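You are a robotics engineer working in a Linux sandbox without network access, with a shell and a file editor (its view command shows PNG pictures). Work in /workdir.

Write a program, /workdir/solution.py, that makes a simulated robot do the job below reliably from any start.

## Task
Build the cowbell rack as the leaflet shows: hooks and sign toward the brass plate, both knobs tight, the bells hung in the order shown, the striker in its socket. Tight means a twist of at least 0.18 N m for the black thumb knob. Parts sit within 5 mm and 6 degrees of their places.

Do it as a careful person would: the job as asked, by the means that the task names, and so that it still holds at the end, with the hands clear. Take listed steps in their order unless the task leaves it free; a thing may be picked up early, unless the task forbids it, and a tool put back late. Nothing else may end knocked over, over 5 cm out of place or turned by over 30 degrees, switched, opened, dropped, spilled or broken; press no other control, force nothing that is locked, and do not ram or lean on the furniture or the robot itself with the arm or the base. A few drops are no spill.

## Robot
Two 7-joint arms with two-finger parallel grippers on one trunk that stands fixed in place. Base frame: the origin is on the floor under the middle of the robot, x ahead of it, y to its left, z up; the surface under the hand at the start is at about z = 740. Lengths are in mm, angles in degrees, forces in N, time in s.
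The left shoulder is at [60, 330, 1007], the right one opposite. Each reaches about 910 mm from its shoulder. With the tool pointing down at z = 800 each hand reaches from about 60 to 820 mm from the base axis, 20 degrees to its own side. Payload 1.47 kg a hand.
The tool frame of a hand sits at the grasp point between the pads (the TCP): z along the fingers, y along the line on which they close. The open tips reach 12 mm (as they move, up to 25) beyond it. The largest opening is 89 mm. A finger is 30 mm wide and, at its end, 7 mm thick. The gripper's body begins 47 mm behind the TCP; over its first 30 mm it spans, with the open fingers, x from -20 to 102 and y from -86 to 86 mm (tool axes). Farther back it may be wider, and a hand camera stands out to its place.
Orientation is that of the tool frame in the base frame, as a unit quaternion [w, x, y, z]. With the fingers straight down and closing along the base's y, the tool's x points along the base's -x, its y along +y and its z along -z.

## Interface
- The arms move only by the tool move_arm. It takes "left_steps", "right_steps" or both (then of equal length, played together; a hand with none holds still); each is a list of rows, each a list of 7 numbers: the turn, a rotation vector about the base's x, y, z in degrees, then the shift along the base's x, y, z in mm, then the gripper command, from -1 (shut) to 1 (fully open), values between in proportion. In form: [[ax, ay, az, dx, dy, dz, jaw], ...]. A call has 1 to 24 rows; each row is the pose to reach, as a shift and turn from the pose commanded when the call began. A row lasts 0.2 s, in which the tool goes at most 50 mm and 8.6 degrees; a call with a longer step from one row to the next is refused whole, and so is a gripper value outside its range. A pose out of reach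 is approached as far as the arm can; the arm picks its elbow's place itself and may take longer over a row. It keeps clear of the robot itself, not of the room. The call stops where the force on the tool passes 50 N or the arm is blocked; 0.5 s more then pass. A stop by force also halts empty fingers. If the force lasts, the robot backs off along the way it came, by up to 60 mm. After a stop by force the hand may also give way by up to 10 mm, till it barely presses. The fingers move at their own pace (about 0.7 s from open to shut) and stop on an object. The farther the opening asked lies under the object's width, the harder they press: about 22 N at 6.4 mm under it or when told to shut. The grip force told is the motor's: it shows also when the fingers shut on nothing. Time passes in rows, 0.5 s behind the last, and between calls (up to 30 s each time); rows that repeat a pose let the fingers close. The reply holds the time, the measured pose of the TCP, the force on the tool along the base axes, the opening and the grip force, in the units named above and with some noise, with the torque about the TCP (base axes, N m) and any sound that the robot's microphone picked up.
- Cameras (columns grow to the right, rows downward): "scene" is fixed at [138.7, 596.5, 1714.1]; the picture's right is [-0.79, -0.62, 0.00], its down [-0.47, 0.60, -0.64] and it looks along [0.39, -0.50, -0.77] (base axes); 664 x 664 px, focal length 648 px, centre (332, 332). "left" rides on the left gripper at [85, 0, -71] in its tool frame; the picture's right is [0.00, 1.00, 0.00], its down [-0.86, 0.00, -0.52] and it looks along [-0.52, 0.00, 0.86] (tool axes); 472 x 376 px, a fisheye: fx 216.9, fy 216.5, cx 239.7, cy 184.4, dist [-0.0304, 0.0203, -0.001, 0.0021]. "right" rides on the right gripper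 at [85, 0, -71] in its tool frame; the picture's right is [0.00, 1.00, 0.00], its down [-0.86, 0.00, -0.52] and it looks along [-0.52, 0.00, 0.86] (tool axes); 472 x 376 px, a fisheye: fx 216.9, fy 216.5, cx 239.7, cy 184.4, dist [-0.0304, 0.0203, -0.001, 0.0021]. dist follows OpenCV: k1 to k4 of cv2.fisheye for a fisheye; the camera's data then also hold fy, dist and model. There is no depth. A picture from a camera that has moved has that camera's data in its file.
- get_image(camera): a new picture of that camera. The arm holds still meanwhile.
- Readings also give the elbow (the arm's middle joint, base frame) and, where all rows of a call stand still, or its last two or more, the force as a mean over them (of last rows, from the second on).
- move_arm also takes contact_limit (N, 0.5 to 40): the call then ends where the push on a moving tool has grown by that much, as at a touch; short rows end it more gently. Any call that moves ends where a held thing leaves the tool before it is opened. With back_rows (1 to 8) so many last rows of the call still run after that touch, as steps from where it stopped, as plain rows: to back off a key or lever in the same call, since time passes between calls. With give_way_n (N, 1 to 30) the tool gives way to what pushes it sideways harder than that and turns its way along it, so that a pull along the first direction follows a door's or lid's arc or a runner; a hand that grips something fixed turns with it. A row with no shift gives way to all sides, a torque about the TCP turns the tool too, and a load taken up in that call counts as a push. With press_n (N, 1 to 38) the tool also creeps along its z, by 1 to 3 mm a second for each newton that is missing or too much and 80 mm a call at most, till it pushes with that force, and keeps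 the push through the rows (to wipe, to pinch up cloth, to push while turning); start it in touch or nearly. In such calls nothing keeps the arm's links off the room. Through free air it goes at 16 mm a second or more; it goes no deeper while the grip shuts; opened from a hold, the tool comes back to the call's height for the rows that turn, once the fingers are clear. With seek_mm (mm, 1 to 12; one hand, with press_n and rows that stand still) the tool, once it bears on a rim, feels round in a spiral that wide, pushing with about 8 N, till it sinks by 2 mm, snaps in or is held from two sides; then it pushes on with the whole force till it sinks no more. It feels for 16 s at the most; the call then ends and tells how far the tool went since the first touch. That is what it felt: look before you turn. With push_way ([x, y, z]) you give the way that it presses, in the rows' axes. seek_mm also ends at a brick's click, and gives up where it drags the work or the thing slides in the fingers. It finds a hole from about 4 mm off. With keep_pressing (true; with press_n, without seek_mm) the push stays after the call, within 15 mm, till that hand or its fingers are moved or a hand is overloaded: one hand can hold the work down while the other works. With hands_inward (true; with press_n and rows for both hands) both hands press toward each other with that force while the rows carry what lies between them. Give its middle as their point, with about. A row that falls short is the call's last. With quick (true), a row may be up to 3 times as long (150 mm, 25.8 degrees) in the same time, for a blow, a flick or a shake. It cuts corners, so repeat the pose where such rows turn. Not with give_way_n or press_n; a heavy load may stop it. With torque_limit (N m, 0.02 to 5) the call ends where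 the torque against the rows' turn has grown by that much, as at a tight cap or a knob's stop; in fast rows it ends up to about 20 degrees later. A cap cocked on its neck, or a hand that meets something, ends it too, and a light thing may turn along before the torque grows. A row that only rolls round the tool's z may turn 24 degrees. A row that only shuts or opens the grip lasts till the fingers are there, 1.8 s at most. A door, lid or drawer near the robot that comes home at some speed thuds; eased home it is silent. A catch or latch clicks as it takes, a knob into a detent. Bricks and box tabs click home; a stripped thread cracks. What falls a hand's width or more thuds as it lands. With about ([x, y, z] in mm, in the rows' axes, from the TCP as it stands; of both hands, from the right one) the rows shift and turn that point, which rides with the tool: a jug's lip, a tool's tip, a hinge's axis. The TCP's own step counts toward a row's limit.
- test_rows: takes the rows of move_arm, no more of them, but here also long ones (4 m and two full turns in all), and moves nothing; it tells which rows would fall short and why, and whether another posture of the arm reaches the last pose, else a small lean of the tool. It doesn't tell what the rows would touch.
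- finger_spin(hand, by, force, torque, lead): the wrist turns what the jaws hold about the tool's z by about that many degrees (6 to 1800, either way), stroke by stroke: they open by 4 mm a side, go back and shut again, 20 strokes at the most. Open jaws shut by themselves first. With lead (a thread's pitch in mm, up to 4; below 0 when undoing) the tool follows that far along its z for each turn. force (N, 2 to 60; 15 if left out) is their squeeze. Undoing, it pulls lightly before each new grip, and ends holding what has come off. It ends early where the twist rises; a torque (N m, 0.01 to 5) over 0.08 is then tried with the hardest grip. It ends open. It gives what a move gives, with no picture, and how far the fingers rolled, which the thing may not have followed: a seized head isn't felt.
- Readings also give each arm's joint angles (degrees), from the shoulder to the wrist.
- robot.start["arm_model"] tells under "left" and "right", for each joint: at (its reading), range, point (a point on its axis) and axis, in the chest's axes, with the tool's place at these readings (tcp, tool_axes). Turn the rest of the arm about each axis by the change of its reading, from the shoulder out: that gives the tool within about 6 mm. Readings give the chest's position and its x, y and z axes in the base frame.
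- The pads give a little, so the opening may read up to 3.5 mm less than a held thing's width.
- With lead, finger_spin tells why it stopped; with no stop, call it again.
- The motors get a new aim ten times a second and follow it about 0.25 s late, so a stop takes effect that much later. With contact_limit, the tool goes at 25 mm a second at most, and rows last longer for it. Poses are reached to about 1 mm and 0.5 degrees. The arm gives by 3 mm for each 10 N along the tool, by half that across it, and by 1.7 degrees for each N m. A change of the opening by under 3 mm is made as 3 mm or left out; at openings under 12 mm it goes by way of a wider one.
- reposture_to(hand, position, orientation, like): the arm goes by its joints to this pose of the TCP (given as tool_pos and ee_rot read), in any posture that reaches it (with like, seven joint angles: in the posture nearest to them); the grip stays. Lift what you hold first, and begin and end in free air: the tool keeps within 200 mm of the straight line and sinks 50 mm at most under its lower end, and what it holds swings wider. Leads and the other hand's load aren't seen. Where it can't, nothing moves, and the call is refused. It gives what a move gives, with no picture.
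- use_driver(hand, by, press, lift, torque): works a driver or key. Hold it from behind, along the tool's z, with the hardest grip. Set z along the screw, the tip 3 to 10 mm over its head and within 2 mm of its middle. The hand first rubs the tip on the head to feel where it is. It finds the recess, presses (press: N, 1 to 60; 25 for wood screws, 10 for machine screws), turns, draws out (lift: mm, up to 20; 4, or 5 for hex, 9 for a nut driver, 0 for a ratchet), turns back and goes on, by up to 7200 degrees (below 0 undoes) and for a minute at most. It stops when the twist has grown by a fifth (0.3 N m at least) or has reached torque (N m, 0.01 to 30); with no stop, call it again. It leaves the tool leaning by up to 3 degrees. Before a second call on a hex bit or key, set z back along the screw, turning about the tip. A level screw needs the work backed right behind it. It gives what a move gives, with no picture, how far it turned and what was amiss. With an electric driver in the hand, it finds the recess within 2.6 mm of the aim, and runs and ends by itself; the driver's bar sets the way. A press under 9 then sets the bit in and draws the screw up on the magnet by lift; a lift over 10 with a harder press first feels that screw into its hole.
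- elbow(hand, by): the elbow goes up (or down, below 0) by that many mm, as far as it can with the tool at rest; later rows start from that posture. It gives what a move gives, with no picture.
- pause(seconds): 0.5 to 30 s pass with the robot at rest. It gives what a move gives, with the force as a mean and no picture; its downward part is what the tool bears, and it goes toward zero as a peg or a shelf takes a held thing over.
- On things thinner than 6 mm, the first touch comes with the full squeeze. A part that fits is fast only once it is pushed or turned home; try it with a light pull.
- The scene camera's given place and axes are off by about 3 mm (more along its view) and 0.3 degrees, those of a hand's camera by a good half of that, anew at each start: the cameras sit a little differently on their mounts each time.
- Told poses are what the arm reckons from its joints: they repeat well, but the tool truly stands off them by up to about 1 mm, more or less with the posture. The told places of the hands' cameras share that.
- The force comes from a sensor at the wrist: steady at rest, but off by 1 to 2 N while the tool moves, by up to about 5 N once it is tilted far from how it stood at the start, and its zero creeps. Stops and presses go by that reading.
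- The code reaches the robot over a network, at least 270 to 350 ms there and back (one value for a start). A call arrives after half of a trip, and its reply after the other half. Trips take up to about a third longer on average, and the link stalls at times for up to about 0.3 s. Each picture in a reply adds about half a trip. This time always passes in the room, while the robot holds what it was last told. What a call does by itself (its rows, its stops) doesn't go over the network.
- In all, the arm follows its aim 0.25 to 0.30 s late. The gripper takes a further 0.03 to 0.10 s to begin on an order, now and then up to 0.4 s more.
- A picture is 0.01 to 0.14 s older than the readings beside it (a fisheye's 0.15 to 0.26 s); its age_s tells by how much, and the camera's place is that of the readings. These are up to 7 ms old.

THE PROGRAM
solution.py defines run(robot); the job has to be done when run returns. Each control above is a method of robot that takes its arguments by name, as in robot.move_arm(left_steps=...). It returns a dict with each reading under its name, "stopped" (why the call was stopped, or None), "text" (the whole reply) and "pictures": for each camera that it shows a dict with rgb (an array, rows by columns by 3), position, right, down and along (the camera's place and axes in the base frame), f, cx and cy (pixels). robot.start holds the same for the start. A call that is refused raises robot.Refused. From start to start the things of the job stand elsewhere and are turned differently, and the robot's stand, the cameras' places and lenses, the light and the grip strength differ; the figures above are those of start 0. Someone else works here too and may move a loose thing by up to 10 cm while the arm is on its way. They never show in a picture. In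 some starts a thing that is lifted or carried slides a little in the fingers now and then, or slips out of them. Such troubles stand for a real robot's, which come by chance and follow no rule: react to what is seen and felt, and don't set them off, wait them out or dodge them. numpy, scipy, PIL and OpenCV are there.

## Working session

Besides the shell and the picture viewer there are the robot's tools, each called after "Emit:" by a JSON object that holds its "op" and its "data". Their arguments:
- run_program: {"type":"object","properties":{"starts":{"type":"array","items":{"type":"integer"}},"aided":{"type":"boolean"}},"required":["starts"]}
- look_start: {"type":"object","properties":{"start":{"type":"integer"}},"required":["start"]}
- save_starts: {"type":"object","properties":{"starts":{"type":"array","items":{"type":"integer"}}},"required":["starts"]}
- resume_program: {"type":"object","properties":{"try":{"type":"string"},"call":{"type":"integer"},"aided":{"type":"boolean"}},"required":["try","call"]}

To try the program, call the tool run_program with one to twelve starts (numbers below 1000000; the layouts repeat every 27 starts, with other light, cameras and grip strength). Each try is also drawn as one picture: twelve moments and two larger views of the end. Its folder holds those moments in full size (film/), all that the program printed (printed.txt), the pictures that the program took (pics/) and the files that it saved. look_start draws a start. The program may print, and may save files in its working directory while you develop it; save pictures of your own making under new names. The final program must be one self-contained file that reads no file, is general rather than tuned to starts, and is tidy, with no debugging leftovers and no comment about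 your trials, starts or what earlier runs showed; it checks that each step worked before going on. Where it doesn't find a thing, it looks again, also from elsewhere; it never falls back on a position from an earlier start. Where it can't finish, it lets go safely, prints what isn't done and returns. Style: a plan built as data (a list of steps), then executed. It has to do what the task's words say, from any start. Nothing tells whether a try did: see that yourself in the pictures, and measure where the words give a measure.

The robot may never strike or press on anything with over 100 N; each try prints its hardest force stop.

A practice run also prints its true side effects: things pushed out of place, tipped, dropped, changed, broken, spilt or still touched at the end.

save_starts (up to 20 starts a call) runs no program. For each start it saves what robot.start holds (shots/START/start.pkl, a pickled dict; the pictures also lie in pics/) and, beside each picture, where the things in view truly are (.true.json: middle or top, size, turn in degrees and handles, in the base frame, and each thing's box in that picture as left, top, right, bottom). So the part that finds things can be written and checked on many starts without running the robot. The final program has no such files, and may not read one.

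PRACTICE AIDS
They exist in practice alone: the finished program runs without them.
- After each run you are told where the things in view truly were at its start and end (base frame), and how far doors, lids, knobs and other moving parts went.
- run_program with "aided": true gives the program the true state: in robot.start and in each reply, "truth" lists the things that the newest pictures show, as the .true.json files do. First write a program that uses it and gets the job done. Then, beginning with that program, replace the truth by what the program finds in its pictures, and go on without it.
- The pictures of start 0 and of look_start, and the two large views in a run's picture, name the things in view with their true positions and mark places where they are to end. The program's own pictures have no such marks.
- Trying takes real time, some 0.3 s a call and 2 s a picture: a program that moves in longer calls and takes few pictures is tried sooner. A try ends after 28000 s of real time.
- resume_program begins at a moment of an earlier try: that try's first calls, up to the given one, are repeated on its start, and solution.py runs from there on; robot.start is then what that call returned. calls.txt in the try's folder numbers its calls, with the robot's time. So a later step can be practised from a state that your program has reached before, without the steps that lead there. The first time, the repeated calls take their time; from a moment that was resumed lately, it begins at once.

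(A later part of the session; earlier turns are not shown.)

```bash
cd /workdir; cat src/00_head* src/10_geometry* src/20_shapes*
```

```text
"""Builds the cowbell rack.

Every part has a solid model. The hand cameras find the parts by colour and measure them by their edges; a planner
picks the hand, the grasp and the way; PLAN, near the end of the file, lists the steps. Lengths are in mm, angles
in degrees, and a pose is a 4 x 4 matrix.
"""
from contextlib import suppress
from dataclasses import dataclass, replace
from functools import cached_property, lru_cache
from itertools import product

import cv2
import numpy as np
from scipy.sparse.csgraph import dijkstra
from scipy.spatial import ConvexHull
from scipy.spatial.transform import Rotation

TABLE = 740.0
UP = np.array([0.0, 0.0, 1.0])
HANDS = ('left', 'right')
SIDE = {'left': 1, 'right': -1}


class Trouble(Exception):
    """A step went wrong; it may work when tried again."""
# ---------------------------------------------------------------------------------------------------- geometry

def turn(vector):
    """Rotation matrix of a rotation vector, or of many."""
    return Rotation.from_rotvec(np.array(vector, float), degrees=True).as_matrix()


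def turn_of(matrix):
    """Rotation vector of a rotation matrix or a pose, or of many."""
    return Rotation.from_matrix(matrix[..., :3, :3]).as_rotvec(degrees=True)


def pose(at=(0, 0, 0), axes=np.eye(3)):
    at = np.asarray(at, float)
    result = np.zeros(np.broadcast_shapes(at.shape[:-1], axes.shape[:-2]) + (4, 4))
    result[..., :3, :3], result[..., :3, 3], result[..., 3, 3] = axes, at, 1
    return result


def standing(x, y, z, yaw=0.0):
    return pose((x, y, z), turn((0, 0, yaw)))


def inverse(frame):
    return pose(-frame[:3, :3].T @ frame[:3, 3], frame[:3, :3].T)


def carry(frame, points):
    """Points given in a frame, in the frame's parent."""
    return np.asarray(points, float) @ frame[:3, :3].T + frame[:3, 3]


def shifted(frame, by):
    return pose(frame[..., :3, 3] + by, frame[..., :3, :3])


def length(vectors, axis=-1):
    return np.linalg.norm(vectors, axis=axis)


def unit(vectors):
    return np.asarray(vectors, float) / np.maximum(length(vectors), 1e-9)[..., None]


def dot(a, b):
    return np.sum(a * b, -1)


def angle_between(a, b):
    return np.degrees(np.arctan2(length(np.cross(a, b)), dot(a, b)))


def swing(a, b):
    """The least rotation that takes one direction to another, as a rotation vector."""
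    return unit(np.cross(a, b)) * angle_between(a, b)[..., None]


def bearing(vectors):
    return np.degrees(np.arctan2(vectors[..., 1], vectors[..., 0]))


def wrap(angle):
    return (angle + 180) % 360 - 180


def gap(a, b):
    """Distance and angle between two poses."""
    return length(a[:3, 3] - b[:3, 3]), length(turn_of(a[:3, :3] @ b[:3, :3].T))


def between(a, b, share):
    return pose(a[:3, 3] + share * (b - a)[:3, 3], turn(share * turn_of(b[:3, :3] @ a[:3, :3].T)) @ a[:3, :3])


def inside(bounds, points):
    """How far the points lie inside a rectangle, given by its least and its greatest x and y."""
    return np.minimum(points[..., :2] - bounds[0], bounds[1] - points[..., :2]).min(-1)
# ---------------------------------------------------------------------------------------------------- solid models

def ring(half_x, half_y, z, at=(0, 0), bevel=0.0):
    """A level rectangle, with cut corners if bevelled."""
    a, b = half_x, half_y
    corners = [(a, b - bevel), (a - bevel, b), (bevel - a, b), (-a, b - bevel)] if bevel else [(a, b), (-a, b)]
    corners += [(-x, -y) for x, y in corners]
    return np.array([(at[0] + x, at[1] + y, z) for x, y in corners], float)


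def circle(centre, radius, axis=UP, sides=16):
    axis = unit(axis)
    across = unit(np.cross((0, 1, 0) if abs(axis[2]) > 0.9 else UP, axis))
    angles = np.arange(sides)[:, None] * 2 * np.pi / sides
    return centre + radius * (np.cos(angles) * across + np.sin(angles) * np.cross(axis, across))


def box(colour, half_x, half_y, low, high, at=(0, 0)):
    return colour, ring(half_x, half_y, low, at), ring(half_x, half_y, high, at)


def rod(colour, a, b, radius, end_radius=None, sides=16):
    axis = np.subtract(b, a)
    return colour, circle(a, radius, axis, sides), circle(b, end_radius or radius, axis, sides)


def spindle(colour, *profile):
    """Solids turned about z, from (z, radius) pairs."""
    return [rod(colour, (0, 0, low), (0, 0, high), a, b, 20) for (low, a), (high, b) in zip(profile, profile[1:])]


class Shape:
    """Convex solids, each a colour and two rings that it is spanned between, and outlines drawn on their tops.

    The first solid is the main one; its middle is the core.
    """

    def __init__(self, solids, marks=(), front=None):
        self.solids, self.marks, self.front = solids, marks, front
        self.corners = np.vstack([np.vstack(rings) for _, *rings in solids])
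        self.middle = (self.corners.min(0) + self.corners.max(0)) / 2
        self.radius = length(self.corners - self.middle).max()
        self.core = np.vstack(solids[0][1:]).mean(0)
        self.faces = []
        for _, low, high in solids:
            next_low, next_high = np.roll(low, -1, 0), np.roll(high, -1, 0)
            normals = unit(np.vstack([np.cross(next_high - low, high - next_low),
                                      np.cross(low, next_low).sum(0), np.cross(high, next_high).sum(0)]))
            spots = np.vstack([(low + next_high) / 2, low[0], high[0]])
            normals *= np.sign(dot(normals, spots - (low + high).mean(0) / 2))[:, None]
            self.faces.append(np.c_[normals, dot(normals, spots)])
        self.planes = np.vstack(self.faces)
        self.first_plane = np.cumsum([0] + [len(faces) for faces in self.faces[:-1]])

    def distance(self, points):
        """About how far the points lie outside."""
        heights = points @ self.planes[:, :3].T - self.planes[:, 3]
        return np.maximum.reduceat(heights, self.first_plane, 1).min(1)

    def hides(self, eye, points, margin=0.0):
        """Which points the shape, grown by the margin, hides from the eye; all in its own frame."""
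        rays, hidden = points - eye, np.zeros(len(points), bool)
        nearest = np.clip(rays @ (self.middle - eye) / dot(rays, rays), 0, 1)[:, None] * rays + eye
        close = length(nearest - self.middle) < self.radius + 2 * abs(margin)
        rate = rays[close] @ self.planes[:, :3].T
        crossing = (self.planes[:, 3] + margin - self.planes[:, :3] @ eye) / np.where(rate == 0, 1e-12, rate)
        enter = np.maximum.reduceat(np.where(rate < 0, crossing, 0), self.first_plane, 1)
        leave = np.minimum.reduceat(np.where(rate >= 0, crossing, 1), self.first_plane, 1)
        hidden[close] = np.any(np.maximum(enter, 0) < np.minimum(leave, 1), 1)
        return hidden

    @cached_property
    def parts(self):
        """For each of its colours, the shape of the solids that show it."""
        return {colour: Shape([solid for solid in self.solids if colour in (solid[0], self.front)])
                for colour in {self.front, *(solid[0] for solid in self.solids)} - {None}}

    @cached_property
    def boxes(self):
        """The frames and half sizes of boxes round the solids."""
        frames, halves = [], []
        for (_, *rings), faces in zip(self.solids, self.faces):
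            z = faces[-1, :3]
            y = unit(np.cross(z, (1, 0, 0) if abs(z[0]) < 0.9 else UP))
            axes = np.c_[np.cross(y, z), y, z]
            corners = np.vstack(rings) @ axes
            frames.append(pose(axes @ (corners.max(0) + corners.min(0)) / 2, axes))
            halves.append(np.ptp(corners, axis=0) / 2)
        return np.array(frames), np.array(halves)

    @cached_property
    def edges(self):
        """Points along the edges: place, step to the next, the normals on both sides, and if it is a crease."""
        joined = {}
        for (_, low, high), faces in zip(self.solids, self.faces):
            normals = faces[:, :3]
            for i in range(len(low)):
                for a, b, other in ((low[i - 1], low[i], -2), (high[i - 1], high[i], -1), (low[i], high[i], i)):
                    key = tuple(np.round(a + b, 2))
                    joined[key] = a, b, normals[:-2][i - 1], joined[key][2] if key in joined else normals[other]
        lines = list(joined.values())
        creased = [a @ b < 0.68 for _, _, a, b in lines]
        for outline in self.marks:
            lines += [(a, b, UP, UP) for a, b in zip(outline, np.roll(outline, -1, 0))]
            creased += [True] * len(outline)
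        start, end, first, second = (np.array(column) for column in zip(*lines))
        counts = np.ceil(length(end - start) / np.clip(self.radius / 30, 2, 5)).astype(int)
        line = np.repeat(np.arange(len(lines)), counts)
        steps = ((end - start) / counts[:, None])[line]
        places = start[line] + steps * np.concatenate([np.arange(n) + 0.5 for n in counts])[:, None]
        return places, steps, first[line], second[line], np.array(creased)[line]

    @cached_property
    def skin(self):
        """Points spread over the surface, in no order: place, normal and the colour's layer."""
        random, samples = np.random.default_rng(0), []
        hulls = [ConvexHull(np.vstack(rings)) for _, *rings in self.solids]
        for (colour, *_), hull in zip(self.solids, hulls):
            a, b, c = triangles = hull.points[hull.simplices.T]
            areas = length(np.cross(b - a, c - a))
            count = int(10 + (200 + 2 * self.radius) * hull.area / sum(other.area for other in hulls)) if colour else 0
            chosen = np.searchsorted(np.cumsum(areas) / areas.sum(), (np.arange(count) + 0.5) / count)
            places = np.einsum('nk,knj->nj', random.dirichlet((2, 2, 2), count), triangles[:, chosen])
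            for place, normal in zip(places, hull.equations[chosen, :3]):
                samples.append((place, normal, self.front if self.front and normal[1] < -0.9 else colour))
        places, normals, colours = (np.array(column) for column in zip(*samples))
        outer = random.permutation(np.flatnonzero(self.distance(places + 0.3 * normals) > 0))
        return places[outer], normals[outer], np.array([LAYER[colour] for colour in colours[outer]])


@dataclass(eq=False)
class Pinch:
    """A place where a part can be held: its middle, the axis that the jaws close on, and the width there.

    The jaws come in wider than that by `play`.
    """
    centre: tuple
    axis: int
    width: float
    cost: float = 0.0
    taper: float = 0.0
    play: float = 18.0

    @property
    def opening(self):
        return round(self.width + self.play)

    def holds(self, width):
        """Whether shut jaws that stand this wide have the part."""
        return -5 - self.taper < width - self.width < 3


@dataclass(eq=False)
class Kind:
    """A kind of thing that looks the same `folds` times round its z.

    It stands upright or lies on a side named in `downs`.
    """
    shape: Shape
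    folds: int = 1
    downs: tuple = ()
    pinches: tuple = ()

    @cached_property
    def twins(self):
        return pose(axes=turn(np.outer(np.arange(self.folds), UP) * 360 / self.folds))

    @cached_property
    def rests(self):
        """Its poses on a level surface at z = 0, with its core over the origin; upright first."""
        rests = []
        for down in ((0, 0, -1), *self.downs):
            axes = turn((180, 0, 0) if down[2] == 1 else swing(unit(down), -UP))
            x, y, _ = axes @ self.shape.core
            rests.append(pose((-x, -y, -(self.shape.corners @ axes[2]).min()), axes))
        return rests

    def twin_near(self, frame, other):
        """Of the poses that look like this one, the one that is turned most like the other."""
        if self.folds == ROUND:
            return pose(frame[:3, 3], turn(swing(other[:3, 2], frame[:3, 2])) @ other[:3, :3])
        twins = frame @ self.twins
        return twins[np.argmax(np.einsum('nij,ij->n', twins[:, :3, :3], other[:3, :3]))]


PLATE, SOCKET_TOP, POST_HEIGHT, BEAM_HEIGHT, SLOT_TOP = 20.0, 50.0, 150.0, 18.0, 27.0
PLATE_BOUNDS = np.array([(-195, -62), (195, 62)])
POST_X, POST_Y = 168.0, 22.3
STRIKER_AT = (173.1, -43.8)
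HOOKS_X, HOOK_TIP_Y, HOOK_Z = (-111.0, -37.0, 37.0, 111.0), -54.5, 9.0
ROUND = 24


def base_kind():
    sockets = [(x, POST_Y) for x in (-POST_X, POST_X)]
    solids = [box('slate', 195, 62, 0, 19.2), box('yellow', 45, 8, 19.2, 20.4, (0, -52)),
              rod('black', (*STRIKER_AT, 19.2), (*STRIKER_AT, 48), 11)]
    solids += [box('black', 15.3, 15.3, 19.2, SOCKET_TOP, at) for at in sockets]
    return Kind(Shape(solids, [ring(13.1, 13.1, SOCKET_TOP, at) for at in sockets] + [circle((*STRIKER_AT, 48), 8.2)]))


def beam_kind():
    solids = [box('wood', 190, 14, 0, BEAM_HEIGHT), box('wood', 76.1, 12, BEAM_HEIGHT, SLOT_TOP)]
    for x in HOOKS_X:
        solids += [rod('yellow', (x, -14, HOOK_Z), (x, -23.2, HOOK_Z), 5, sides=10),
                   rod('yellow', (x, -23.2, HOOK_Z), (x, HOOK_TIP_Y, HOOK_Z), 2.5, sides=10),
                   rod('yellow', (x, HOOK_TIP_Y, HOOK_Z), (x, HOOK_TIP_Y, 16), 2.5, sides=10)]
    marks = [ring(71.2, 7.5, SLOT_TOP)] + [circle((x, 0, BEAM_HEIGHT), 3.7, sides=10) for x in (-POST_X, POST_X)]
    return Kind(Shape(solids, marks), 1, ((0, 1, 0), (0, 0, 1)), (Pinch((0, 0, 10), 1, 28),))


def bell_kind(colour, mouth, shoulder, top):
    """A cowbell, from the half sizes of its mouth and its shoulder and the height of its loop."""
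    body = top - 27.5
    solids = [(colour, ring(*mouth, 0, bevel=5.1), ring(*shoulder, body, bevel=4.1))]
    for side in (-1, 1):
        roof = [np.array([(x, -5, z), (x, 5, z), (x, 5, z - 2.2), (x, -5, z - 2.2)])
                for x, z in ((side * 13.3, top - 7.8), (0, top))]
        solids += [box(colour, 1.1, 5, body, top - 8.8, (side * 12.2, 0)), (colour, *roof)]
    slopes = np.subtract(mouth, shoulder) / body
    pinches = [Pinch((0, 0, top - 15), 0, 26.6)]
    pinches += [Pinch((0, 0, body - 16), axis, 2 * mouth[axis], 80, 2 * slopes[axis] * body) for axis in (0, 1)]
    return Kind(Shape(solids), 2, ((0, 1, slopes[1]), (1, 0, slopes[0])), pinches)


def leaflet_kind():
    slope = pose((0, -96, 8), turn((-30, 0, 0)))
    board = ('paper', *(carry(slope, ring(210, 1.5, z, (0, 1.5))) for z in (0, 297)))
    return Kind(Shape([board, box('paper', 210, 96, 0, 3)]))


POST = Kind(Shape([box('wood', 11, 11, 0, POST_HEIGHT), rod(None, (0, 0, POST_HEIGHT), (0, 0, 177), 3, sides=10)]),
            4, ((1, 0, 0),), (Pinch((0, 0, 128), 1, 22), Pinch((0, 0, 95), 1, 22, 20)))
KNOB = Kind(Shape(spindle('black', (0, 14), (16, 14), (22, 7.8))), ROUND, ((1, 0, 0), (0, 0, 1)),
            (Pinch((0, 0, 9), 1, 28), Pinch((0, 0, 11), 2, 22, 90), *(Pinch((0, 0, z), 1, 28, 90) for z in (6, 14.5))))
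KINDS = {
    'leaflet': leaflet_kind(),
    'base': base_kind(),
    'holder': Kind(Shape([box('wood', 90, 30, 0, 12), rod('wood', (0, 0, 12), (0, 0, 38), 10),
                          *(box('wood', 16.8, 16.8, 12, 38, (x, 0)) for x in (-60, 60))]), 2),
    'beam': beam_kind(),
    'first post': POST,
    'second post': POST,
    'striker': Kind(Shape([rod('wood', (0, 0, 0), (0, 0, 86), 6, sides=12),
                           *spindle('red', (86, 7), (87.5, 10.5), (91, 12), (101, 12), (104.5, 10.5), (106, 7))]),
                    ROUND, ((1, 0, -0.066),), (Pinch((0, 0, 96), 1, 24), Pinch((0, 0, 62), 1, 12, 40))),
    'sign': Kind(Shape([box('wood', 70, 6, 0, 50)], front='white'), 1, ((1, 0, 0), (-1, 0, 0), (0, 1, 0), (0, -1, 0)),
                 (Pinch((0, 0, 34), 1, 12), *(Pinch((x, 0, 34), 1, 12, 30) for x in (-30, 30)),
                  *(Pinch((x, 0, 25), 2, 50, 40) for x in (-30, 30)))),
    'red bell': bell_kind('red', (31, 21.2), (22.6, 14), 83),
    'yellow bell': bell_kind('yellow', (27.7, 19), (20.2, 12.5), 76.6),
    'green bell': bell_kind('green', (24.3, 16.5), (17.6, 10.8), 70.8),
    'white bell': bell_kind('white', (21.5, 14.7), (16, 9.8), 65.7),
    'first knob': KNOB,
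    'second knob': KNOB,
}
```

```bash
cd /workdir; cat src/30_robot* src/50_planning*
```

```text
# ---------------------------------------------------------------------------------------------------- robot model

UPPER_ARM, FOREARM, FOREARM_BEND, WRIST_BACK, WRIST_OFFSET = 297.7, 351.2, 12.75, 247.0, 76.0
STRETCH, MOST_ROLL, MOST_LEAN, FULL_OPENING = 636.0, 150.0, 61.0, 88.9
CAMERA = pose((85, 0, -70.5), np.array([[0, -0.856, -0.517], [1, 0, 0], [0, -0.517, 0.856]]))


def shoulder(hand):
    return np.array([60.0, 330.0 * SIDE[hand], 1007.0])


def fingertip(opening):
    """How far the fingers reach beyond the TCP."""
    return 25 - 13 * (opening / FULL_OPENING) ** 2


def tool_axes(yaw, lean=(0, 0, 0)):
    """The fingers down and the camera's side toward the yaw, then leaned by a level rotation vector."""
    return turn(lean) @ turn(np.multiply.outer(yaw, UP)) @ np.diag([1.0, -1.0, -1.0])


def stance_of(hand, tool):
    """A pose of the tool as x, y, z, yaw and lean; the yaw counts on from where the wrist is untwisted."""
    lean = swing(-UP, tool[:3, 2])
    wound = bearing(tool[:3, 3] - shoulder(hand)) + Postures(hand, tool[None]).roll[0]
    return np.r_[tool[:3, 3], wound + wrap(bearing(turn(-lean) @ tool[:3, 0]) - wound), lean[:2]]


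def tools_at(stances):
    return pose(stances[..., :3], tool_axes(stances[..., 3], stances[..., [4, 5, 5]] * (1, 1, 0)))


def backed(tools, by):
    """Poses of the tool, drawn back along the fingers."""
    return shifted(tools, -tools[..., :3, 2] * np.asarray(by)[..., None])


@lru_cache(maxsize=None)
def gripper(opening, shut=None):
    """The hand's shape in the tool's frame; with `shut`, all that its fingers sweep in closing to that width."""
    inner, outer, tip = (shut or opening) / 2, opening / 2, fingertip(shut or opening)
    spans = [((-24, 28), (-52, 52), (-78, -45)), ((-39, 39), (-52, 52), (-180, -78)),
             ((-59, -39), (-18, 18), (-124, -76)), ((70, 110), (-17, 17), (-102, -60)), ((39, 70), (-8, 8), (-128, -92))]
    for side in (-1, 1):
        spans += [((-15.5, 15.5), (side * inner, side * (outer + 12)), (tip - 40, tip)),
                  ((-15, 15), (side * inner, side * (outer + 30)), (tip - 54, tip - 40)),
                  ((-15, 15), (side * inner, side * min(87, outer + 52)), (-82, tip - 54))]
    return Shape([box('black', np.ptp(x) / 2, np.ptp(y) / 2, *z, (np.mean(x), np.mean(y))) for x, y, z in spans])


@lru_cache(maxsize=None)
def fingers(opening):
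    """The fingers' shape as their own camera sees them."""
    solids, inner, tip = [], opening / 2, fingertip(opening)
    for side in (-1, 1):
        solids += [box('black', 15, 5.5, tip - 42, tip, (0, side * (inner + 5))),
                   ('black', ring(15, 11, tip - 34, (0, side * (inner + 11))),
                    ring(16, 32, tip - 64, (0, side * (inner + 28))))]
    return Shape(solids)


class Postures:
    """How an arm stands, with its elbow up, at many poses of its tool."""

    def __init__(self, hand, tools):
        self.tools, x, z = tools, tools[:, :3, 0], tools[:, :3, 2]
        back = tools[:, :3, 3] - WRIST_BACK * z - shoulder(hand)
        forearm = unit(unit(back * (1, 1, 0)) - 0.2 * UP)
        for _ in range(4):
            self.outward = unit(forearm - dot(forearm, z)[:, None] * z)
            wrist = back - WRIST_OFFSET * self.outward
            span, level = length(wrist), unit(wrist * (1, 1, 0))
            bend = np.arccos(np.clip((span ** 2 + FOREARM ** 2 - UPPER_ARM ** 2) / (2 * span * FOREARM), -1, 1))
            slope = (np.arcsin(wrist[:, 2] / span) - bend)[:, None]
            forearm = level * np.cos(slope - np.radians(FOREARM_BEND)) + UP * np.sin(slope - np.radians(FOREARM_BEND))
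        self.wrist, self.along = wrist + shoulder(hand), level * np.cos(slope) + UP * np.sin(slope)
        self.roll = np.degrees(np.arctan2(dot(np.cross(x, self.outward), z), dot(x, self.outward)))
        self.span, self.lean, self.pitch = span, angle_between(z, -UP), angle_between(forearm, z)
        self.nearness = length(wrist[:, :2])

    def slack(self):
        """How far each posture is inside the arm's limits, in mm or degrees; below zero outside."""
        return np.min([STRETCH - self.span, self.nearness - 130, self.tools[:, 0, 3] - 240,
                       MOST_ROLL - abs(self.roll), self.pitch - 14, MOST_LEAN - self.lean], 0)

    def strain(self):
        """What the postures cost: an upright tool and an arm that is neither stretched nor twisted are best."""
        return (self.lean + 0.015 * self.lean ** 2 + 0.1 * abs(self.roll)
                + 0.7 * (self.span - 590).clip(0) + 4 * (30 - self.pitch).clip(0))

    def boxes(self, shape, held=None):
        """The boxes of the wrist, the forearm, the hand's shape and a held thing's boxes, in the base frame."""
        z, across = self.tools[:, :3, 2], unit(np.cross(UP, self.along))
        wrist = pose(self.wrist + 38 * self.outward + 12 * z,
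                     np.stack([self.outward, np.cross(z, self.outward), z], -1))
        forearm = pose(self.wrist - self.along * 160, np.stack([self.along, across, np.cross(self.along, across)], -1))
        frames, halves = (np.concatenate(both) for both in zip(shape.boxes, held)) if held else shape.boxes
        return (np.concatenate([wrist[:, None], forearm[:, None], self.tools[:, None] @ frames], 1),
                np.vstack([(80, 62, 56), (200, 70, 50), halves]))


def clearance(moving, fixed, enough=25.0):
    """For each of many sets of boxes, about how far it is from the fixed boxes; `enough` at most."""
    (frames, halves), (others, other_halves) = moving, fixed
    if len(frames) > 300:
        return np.concatenate([clearance((part, halves), fixed, enough) for part in np.array_split(frames, 2)])
    centres = frames[:, :, :3, 3].reshape(-1, 3)
    reach = np.tile(length(halves), len(frames)) + enough
    result = np.full(len(frames), float(enough))
    pairs = [np.flatnonzero(np.all(abs((centres - other[:3, 3]) @ other[:3, :3]) - half < reach[:, None], 1))
             for other, half in zip(others, other_halves)]
    i, j = np.concatenate(pairs), np.repeat(np.arange(len(others)), [len(p) for p in pairs])
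    a, b, first, second = halves[i % len(halves)], other_halves[j], frames.reshape(-1, 4, 4)[i, :3], others[j, :3]
    axes = first[:, :, :3].transpose(0, 2, 1) @ second[:, :, :3]
    apart = np.einsum('nij,ni->nj', first[:, :, :3], second[:, :, 3] - first[:, :, 3])
    spread = abs(axes)
    room = np.maximum((abs(apart) - a - np.einsum('nij,nj->ni', spread, b)).max(1),
                      (abs(np.einsum('nij,ni->nj', axes, apart)) - b - np.einsum('nij,ni->nj', spread, a)).max(1))
    i, a, b, axes, apart, spread, room = (values[room < enough] for values in (i, a, b, axes, apart, spread, room))
    p, q = [1, 2, 0], [2, 0, 1]
    crossed = (abs(apart[:, q, None] * axes[:, p] - apart[:, p, None] * axes[:, q])
               - a[:, p, None] * spread[:, q] - a[:, q, None] * spread[:, p]
               - b[:, None, p] * spread[:, :, q] - b[:, None, q] * spread[:, :, p])
    sines = np.sqrt(np.maximum(1 - axes ** 2, 1e-9))
    crossed = np.where(sines > 0.05, crossed / sines, -np.inf).max((1, 2), initial=-np.inf)
    np.minimum.at(result, i // len(halves), np.maximum(room, crossed))
    return result


def boxes_of(placed):
    """The boxes of several (shape, pose) pairs."""
    return (np.concatenate([frame @ shape.boxes[0] for shape, frame in placed]),
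            np.concatenate([shape.boxes[1] for shape, _ in placed]))
# ---------------------------------------------------------------------------------------------------- planning

PARK = {hand: pose((330, 450 * SIDE[hand], 1070), tool_axes(0)) for hand in HANDS}
WAY_HEIGHT, RELAY_COST = TABLE + 95, 130.0
STANCE_SCALE = np.array([1, 1, 1, 2.5, 3, 3])

# Where on the pads a pinch may lie, along the tool's x and z, and what that costs.
PAD_SPOTS = ((0, 10, 0), (0, 18.5, 8), (-7, 18.5, 25), (7, 18.5, 25), (-9, 21, 60), (9, 21, 60),
             (-3.5, 21, 90), (3.5, 21, 90))


@dataclass(eq=False)
class Grasp:
    """A way to hold a thing: the tool's pose in its frame, how far the fingers must back off to clear it, and
    the least room that the hand needs beside other things."""
    frame: np.ndarray
    pinch: Pinch
    back: float
    cost: float = 0.0
    room: float = 2.0

    @property
    def centred(self):
        """Whether the tool's axis is the thing's."""
        return length(self.frame[:2, 3]) < 2 and self.frame[2, 2] < -0.998


@dataclass(eq=False)
class Hold:
    name: str
    hand: str
    grasp: Grasp

    @property
    def boxes(self):
        """The held thing's boxes in the tool's frame."""
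        return boxes_of([(KINDS[self.name].shape, inverse(self.grasp.frame))])


@dataclass(eq=False)
class Station:
    """A pose at which a thing is taken or left, the shifts by which it comes clear, and if it is spun there."""
    frame: np.ndarray
    way: np.ndarray
    cost: float = 0.0
    spun: bool = False


@dataclass(eq=False)
class Leg:
    """One carry, between poses of the thing that are twins of the stations'."""
    hand: str
    grasp: Grasp
    start: np.ndarray
    end: np.ndarray
    target: Station


@lru_cache(maxsize=None)
def grasps_of(kind, awkward=False):
    """The ways to hold a thing: the easy ones, or all of them with the jaws barely open."""
    grasps, boxes = [], kind.shape.boxes
    for pinch in (replace(pinch, play=6) if awkward else pinch for pinch in kind.pinches):
        options = []
        for side, angle, (aside, depth, cost) in product((1, -1), range(0, 360, 10), PAD_SPOTS):
            y = side * np.eye(3)[pinch.axis]
            z = turn(angle * y) @ np.roll(y, 1)
            frame = pose(pinch.centre, np.c_[np.cross(y, z), y, z]) @ pose((-aside, 0, -depth))
            points = carry(inverse(frame), kind.shape.edges[0])
            back = 37 - points[abs(points[:, 0]) < 28, 2].min(initial=0)
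            options.append(Grasp(frame, pinch, back, pinch.cost + cost))
        frames, halves = gripper(pinch.opening, pinch.width + 6).boxes
        room = clearance((np.array([grasp.frame for grasp in options])[:, None] @ frames, halves), boxes)
        grasps += [grasp for grasp, free in zip(options, room > 2.5) if free and grasp.back < 125]
    return [grasp for grasp in grasps if awkward or max(grasp.pinch.cost, grasp.cost - grasp.pinch.cost) < 90]


def cheapest_chain(costs, grasp_costs, station_costs, targets):
    """The cheapest carries from the first station to a target, as (from, to, grasp), and their cost."""
    best, chains = np.r_[0, np.full(len(costs) - 1, np.inf)], [[]] * len(costs)
    for _ in range(5):
        taken = best[:, None] + costs
        origins, totals = taken.argmin(0), taken.min(0) + grasp_costs + costs + station_costs[:, None]
        chains = [chains[origins[g]] + [(origins[g], to, g)] if totals[to, g] < best[to] else chains[to]
                  for to, g in enumerate(totals.argmin(1))]
        best = np.minimum(best, totals.min(1))
    end = 1 + np.argmin(best[1:1 + targets])
    return chains[end], best[end]


class Scene:
    """The things' poses and the table's bounds, and what a hand can do among them while the other is parked."""

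    def __init__(self, things, table):
        self.things, self.table, self.dead_ends = things, table, []
        self.random = np.random.default_rng(0)

    def obstacles(self, hand, *leave_out):
        middle, (depth, width) = self.table.mean(0), np.ptp(self.table, axis=0) / 2
        room = [box(None, depth + 10, width + 10, TABLE - 60, TABLE, middle)]
        room += [box(None, depth + 150, 50, TABLE, TABLE + 300, middle + (0, side * (width + 80))) for side in (-1, 1)]
        room += [box(None, 90, 90, TABLE, TABLE + 300, shoulder(arm)) for arm in HANDS]
        things = [(KINDS[name].shape, frame) for name, frame in without(self.things, *leave_out).items()]
        frames, halves = boxes_of([(Shape(room), np.eye(4)), *things])
        idle = HANDS[hand == 'left']
        arm, arm_halves = Postures(idle, PARK[idle][None]).boxes(gripper(FULL_OPENING))
        return np.concatenate([frames, arm[0]]), np.concatenate([halves, arm_halves + 25])

    def grasp_costs(self, hand, name, grasps, station, check=True):
        """What each grasp costs at a station, with the twin that suits it best; `check` looks for collisions too."""
        tools = (station.frame @ KINDS[name].twins)[:, None] @ np.array([grasp.frame for grasp in grasps])
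        costs = np.full(tools.shape[:2], np.inf)
        suited = [not station.spun or grasp.centred for grasp in grasps]
        twin, index = np.nonzero((-tools[..., 2, 2] > np.cos(np.radians(MOST_LEAN))) & suited)
        tools, (backs, needs) = tools[twin, index], np.array([(grasp.back, grasp.room) for grasp in grasps])[index].T
        stops = np.stack([tools, backed(tools, backs), *(shifted(tools, shift) for shift in station.way)])
        postures = Postures(hand, stops.reshape(-1, 4, 4))
        strain = np.where(postures.slack() > 0, postures.strain(), np.inf).reshape(stops.shape[:2]).max(0)
        for dead_end in (tool for arm, tool in self.dead_ends if arm == hand):
            strain += 150 * np.any(length(((stops - dead_end) @ np.diag([60, 60, 60, 1])), (-2, -1)) < 40, 0)
        obstacles = self.obstacles(hand, name) if check else None
        for pinch in {grasp.pinch for grasp in grasps} if check else ():
            chosen = np.isfinite(strain) & np.array([grasp.pinch is pinch for grasp in grasps])[index]
            shape = gripper(pinch.opening, pinch.width)
            room = clearance(Postures(hand, stops[:, chosen].reshape(-1, 4, 4)).boxes(shape), obstacles, 14)
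            room = room.reshape(len(stops), -1).min(0)
            overhead = clearance(Postures(hand, shifted(stops[1, chosen], 45 * UP)).boxes(shape), obstacles, 14)
            strain[chosen] += np.where(room > needs[chosen], 2.5 * (14 - room) + 3 * (14 - overhead), np.inf)
        costs[twin, index] = strain
        return costs.min(0), costs.argmin(0)

    def efforts(self, name, station, check=True):
        """What it costs each hand, the nearer one first, to hold a thing at a station in the best way."""
        grasps = grasps_of(KINDS[name])
        for hand in sorted(HANDS, key=lambda hand: -SIDE[hand] * station.frame[1, 3]):
            yield np.min(self.grasp_costs(hand, name, grasps, station, check)[0] + [grasp.cost for grasp in grasps])

    def stages(self):
        """Each step with its station, and the scene as it will be when the step begins."""
        things = dict(self.things)
        for step in PLAN:
            station = step.station(things)
            yield step, station, Scene(dict(things), self.table)
            things[step.part] = station.frame

    def carry_plan(self, name, source, targets, hold=None, doubt=0.0):
        """The first leg of the best way to bring a thing to a target.

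        `hold` tells how it is held, if it is; `doubt` shuffles the choice after a failure.
        """
        for awkward in (False, True):
            leg = self.first_leg(name, grasps_of(KINDS[name], awkward), source, targets, hold, doubt)
            if leg:
                return leg
        raise Trouble(f'no hand can bring the {name} to its place')

    def first_leg(self, name, grasps, source, targets, hold, doubt):
        """The cheapest way with these grasps, if need be by putting the thing down in between, begins so."""
        kind, grasps = KINDS[name], grasps + ([hold.grasp] if hold else [])
        own = np.tile([grasp.cost for grasp in grasps], 2) + self.random.uniform(0, doubt, 2 * len(grasps))
        stations, known, checked = [source, *targets], {}, set()
        if hold:
            for arm, hand in enumerate(HANDS):
                held = (np.arange(len(grasps)) == len(grasps) - 1) & (hand == hold.hand)
                known[0, arm] = np.where(held, 0, np.inf), np.zeros(len(grasps), int)
            checked = set(known)
        for relayed in (False, True):
            stations += self.relays(name) if relayed else []
            for i, arm in product(range(len(stations)), range(2)):
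                if (i, arm) not in known:
                    known[i, arm] = self.grasp_costs(HANDS[arm], name, grasps, stations[i], False)
            extra = np.array([station.cost for station in stations]) + self.random.uniform(0, doubt, len(stations))
            while True:
                costs = np.array([np.r_[known[i, 0][0], known[i, 1][0]] for i in range(len(stations))])
                chain, total = cheapest_chain(costs, own, extra, len(targets))
                unchecked = {(i, g // len(grasps)) for *ends, g in chain for i in ends} - checked
                for i, arm in unchecked:
                    known[i, arm] = self.grasp_costs(HANDS[arm], name, grasps, stations[i])
                checked |= unchecked
                if not unchecked:
                    break
            if chain and (relayed or total < RELAY_COST + 60):
                arm, g = divmod(chain[0][2], len(grasps))
                ends = [stations[i].frame @ kind.twins[known[i, arm][1][g]] for i in chain[0][:2]]
                return Leg(HANDS[arm], grasps[g], *ends, stations[chain[0][1]])
        return None

    def relays(self, name, keep_out=None):
        """Good places to put a thing down at, on the table or on the base, but not on the points to keep out of.

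        What is upright is kept upright.
        """
        kind, cells = KINDS[name], grid(self.table, 5)
        size = len(np.unique(cells[:, 1])), len(np.unique(cells[:, 0]))
        solids = [carry(frame, np.vstack(rings)) for other, frame in without(self.things, name).items()
                  for _, *rings in KINDS[other].shape.solids] + ([] if keep_out is None else [keep_out])
        levels = {TABLE: inside(self.table, cells) > 20}
        if keep_out is None and 'base' in self.things:
            levels[TABLE + PLATE - 0.8] = inside(PLATE_BOUNDS, carry(inverse(self.things['base']), cells)) > 0
        rooms = []
        for level, free in levels.items():
            free = np.uint8(free).reshape(size)
            for solid in solids:
                if solid[:, 2].max() > level + 0.6:
                    cv2.fillConvexPoly(free, cv2.convexHull(np.int32(np.rint((solid[:, :2] - self.table[0]) / 5))), 0)
            rooms.append(5 * cv2.distanceTransform(free, cv2.DIST_L2, 5))
        spots = np.concatenate([cells[::3] * (1, 1, 0) + level * UP for level in levels])
        far = [(length((spots - shoulder(hand))[:, :2]) - 600).clip(0) for hand in HANDS]
        near = 0.03 * length(spots - self.things[name][:3, 3]) + 0.3 * (450 - spots[:, 0]).clip(0)
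        stations = []
        for rest in kind.rests if self.things[name][2, 2] < 0.7 else kind.rests[:1]:
            for yaw in np.arange(0, 360 / kind.folds if abs(rest[2, 2]) > 0.99 else 360, 30 - 15 * (name == 'beam')):
                frame = standing(0, 0, 0, yaw) @ rest
                outline = carry(frame, kind.shape.edges[0][::len(kind.shape.edges[0]) // 60])
                pixels = (cells[::3, None, :2] + outline[:, :2] - self.table[0]) / 5
                room = np.concatenate([View.pick(image, pixels).min(1) for image in rooms])
                crowded = np.where(room > 12, (55 - room).clip(0), np.inf)
                for best in {np.argmin(crowded + near + 0.4 * reach) for reach in (*far, sum(far))}:
                    if np.isfinite(crowded[best]):
                        stations.append(Station(shifted(frame, spots[best]), 30 * UP[None], RELAY_COST + crowded[best]))
        return stations

    def route(self, hand, start, goal, opening, hold=None):
        """Stances by way of which the tool goes from one pose to another, up first and clear of everything."""
        obstacles, shape, load = self.obstacles(hand, hold and hold.name), gripper(opening), hold and hold.boxes
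        ends = np.array([stance_of(hand, start), stance_of(hand, goal)])

        def margins(stances):
            postures = Postures(hand, tools_at(stances))
            frames, halves = boxes = postures.boxes(shape, load)
            lowest = (frames[..., 2, 3] - dot(abs(frames[..., 2, :3]), halves)).min(1)
            return np.c_[clearance(boxes, obstacles), postures.slack(), lowest - WAY_HEIGHT]

        def free(stances, room):
            away = (stances[:, None] - ends) * STANCE_SCALE
            gains = np.dstack([0.15 * length(away), 0.05 * length(away), 2 * length(away[..., :2]).clip(35) - 70])
            return np.all(margins(stances) >= (at_ends - 2 + gains).min(1).clip(None, (room, 0, 0)), 1)

        at_ends = margins(ends)
        raised = [np.r_[end[:3] + rise * UP + inward * unit((shoulder(hand) - end[:3]) * (1, 1, 0)), end[3:]]
                  for end in ends for rise in (35, 70, 120, 190) for inward in (0, 30)]
        for count, spread, room in ((30, 0.6, 18), (90, 1.2, 18), (90, 0.4, 8), (120, 1, 5)):
            loose = ends[0] + self.random.uniform(-0.2, 1.2, (6 * count, 1)).clip(0, 1) * (ends[1] - ends[0])
            loose += self.random.normal(size=loose.shape) * spread * np.array([100, 100, 0, 50, 15, 15])
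            loose[:, 2] = self.random.uniform(WAY_HEIGHT, 1150, len(loose))
            nodes = np.vstack([raised, loose])
            nodes = np.vstack([ends, nodes[free(nodes, room)][:count + len(raised)]])
            lengths, tried = length((nodes[:, None] - nodes) * STANCE_SCALE) + 60, set()
            while True:
                before = dijkstra(lengths, indices=1, return_predecessors=True)[1]
                path = [0]
                while path[-1] > 1 or len(path) == 1:
                    path.append(before[path[-1]])
                if path[-1] < 0:
                    break
                for a, b in set(zip(path, path[1:])) - tried:
                    tried.add((a, b))
                    if not free(np.linspace(nodes[a], nodes[b], int(lengths[a, b] / 10)), room).all():
                        lengths[a, b] = lengths[b, a] = np.inf
                if np.isfinite(lengths[path[:-1], path[1:]]).all():
                    return nodes[path]
        raise Trouble(f'the {hand} hand finds no clear way')

    def vantages(self, point, distance, tools, seen_from, subject, hold):
        """Hands and poses, best first, from which a camera sees a point well and not as it was seen before."""
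        leans = [(0, 0, 0), *(turn(way * UP)[:, 0] * lean for way in range(0, 360, 45) for lean in (20, 40))]
        axes = np.array([tool_axes(yaw, lean) for yaw in range(0, 360, 20) for lean in leans])
        sights, options = axes @ CAMERA[:3, 2], []
        for (hand, tool), span in product(tools.items(), (distance, 1.3 * distance, 1.7 * distance)):
            eyes = point - span * sights
            postures = Postures(hand, pose(eyes - axes @ CAMERA[:3, 3], axes))
            costs = (0.4 * postures.strain() + abs(angle_between(sights, -UP) - 35) + 60 * span / distance
                     + 0.06 * length(postures.tools[:, :3, 3] - tool[:3, 3]) + 0.1 * length(turn_of(axes @ tool[:3, :3].T))
                     + sum(2 * (55 - angle_between(eyes - point, eye - point)).clip(0) for eye in seen_from)
                     + 25 * (gap(tool, PARK[hand])[0] < 5)
                     + 150 * hidden(point, eyes, screens_of(without(self.things, subject, hold and hold.name))))
            fine = (postures.slack() > 8) & (postures.tools[:, 2, 3] > TABLE + 70)
            boxes = postures.boxes(gripper(FULL_OPENING), hold and hold.boxes)
            fine &= clearance(boxes, self.obstacles(hand, hold and hold.name)) >= 25
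            options += [(cost, hand, frame) for cost, frame in zip(costs[fine], postures.tools[fine])]
        return [option[1:] for option in sorted(options, key=lambda option: option[0])]
```

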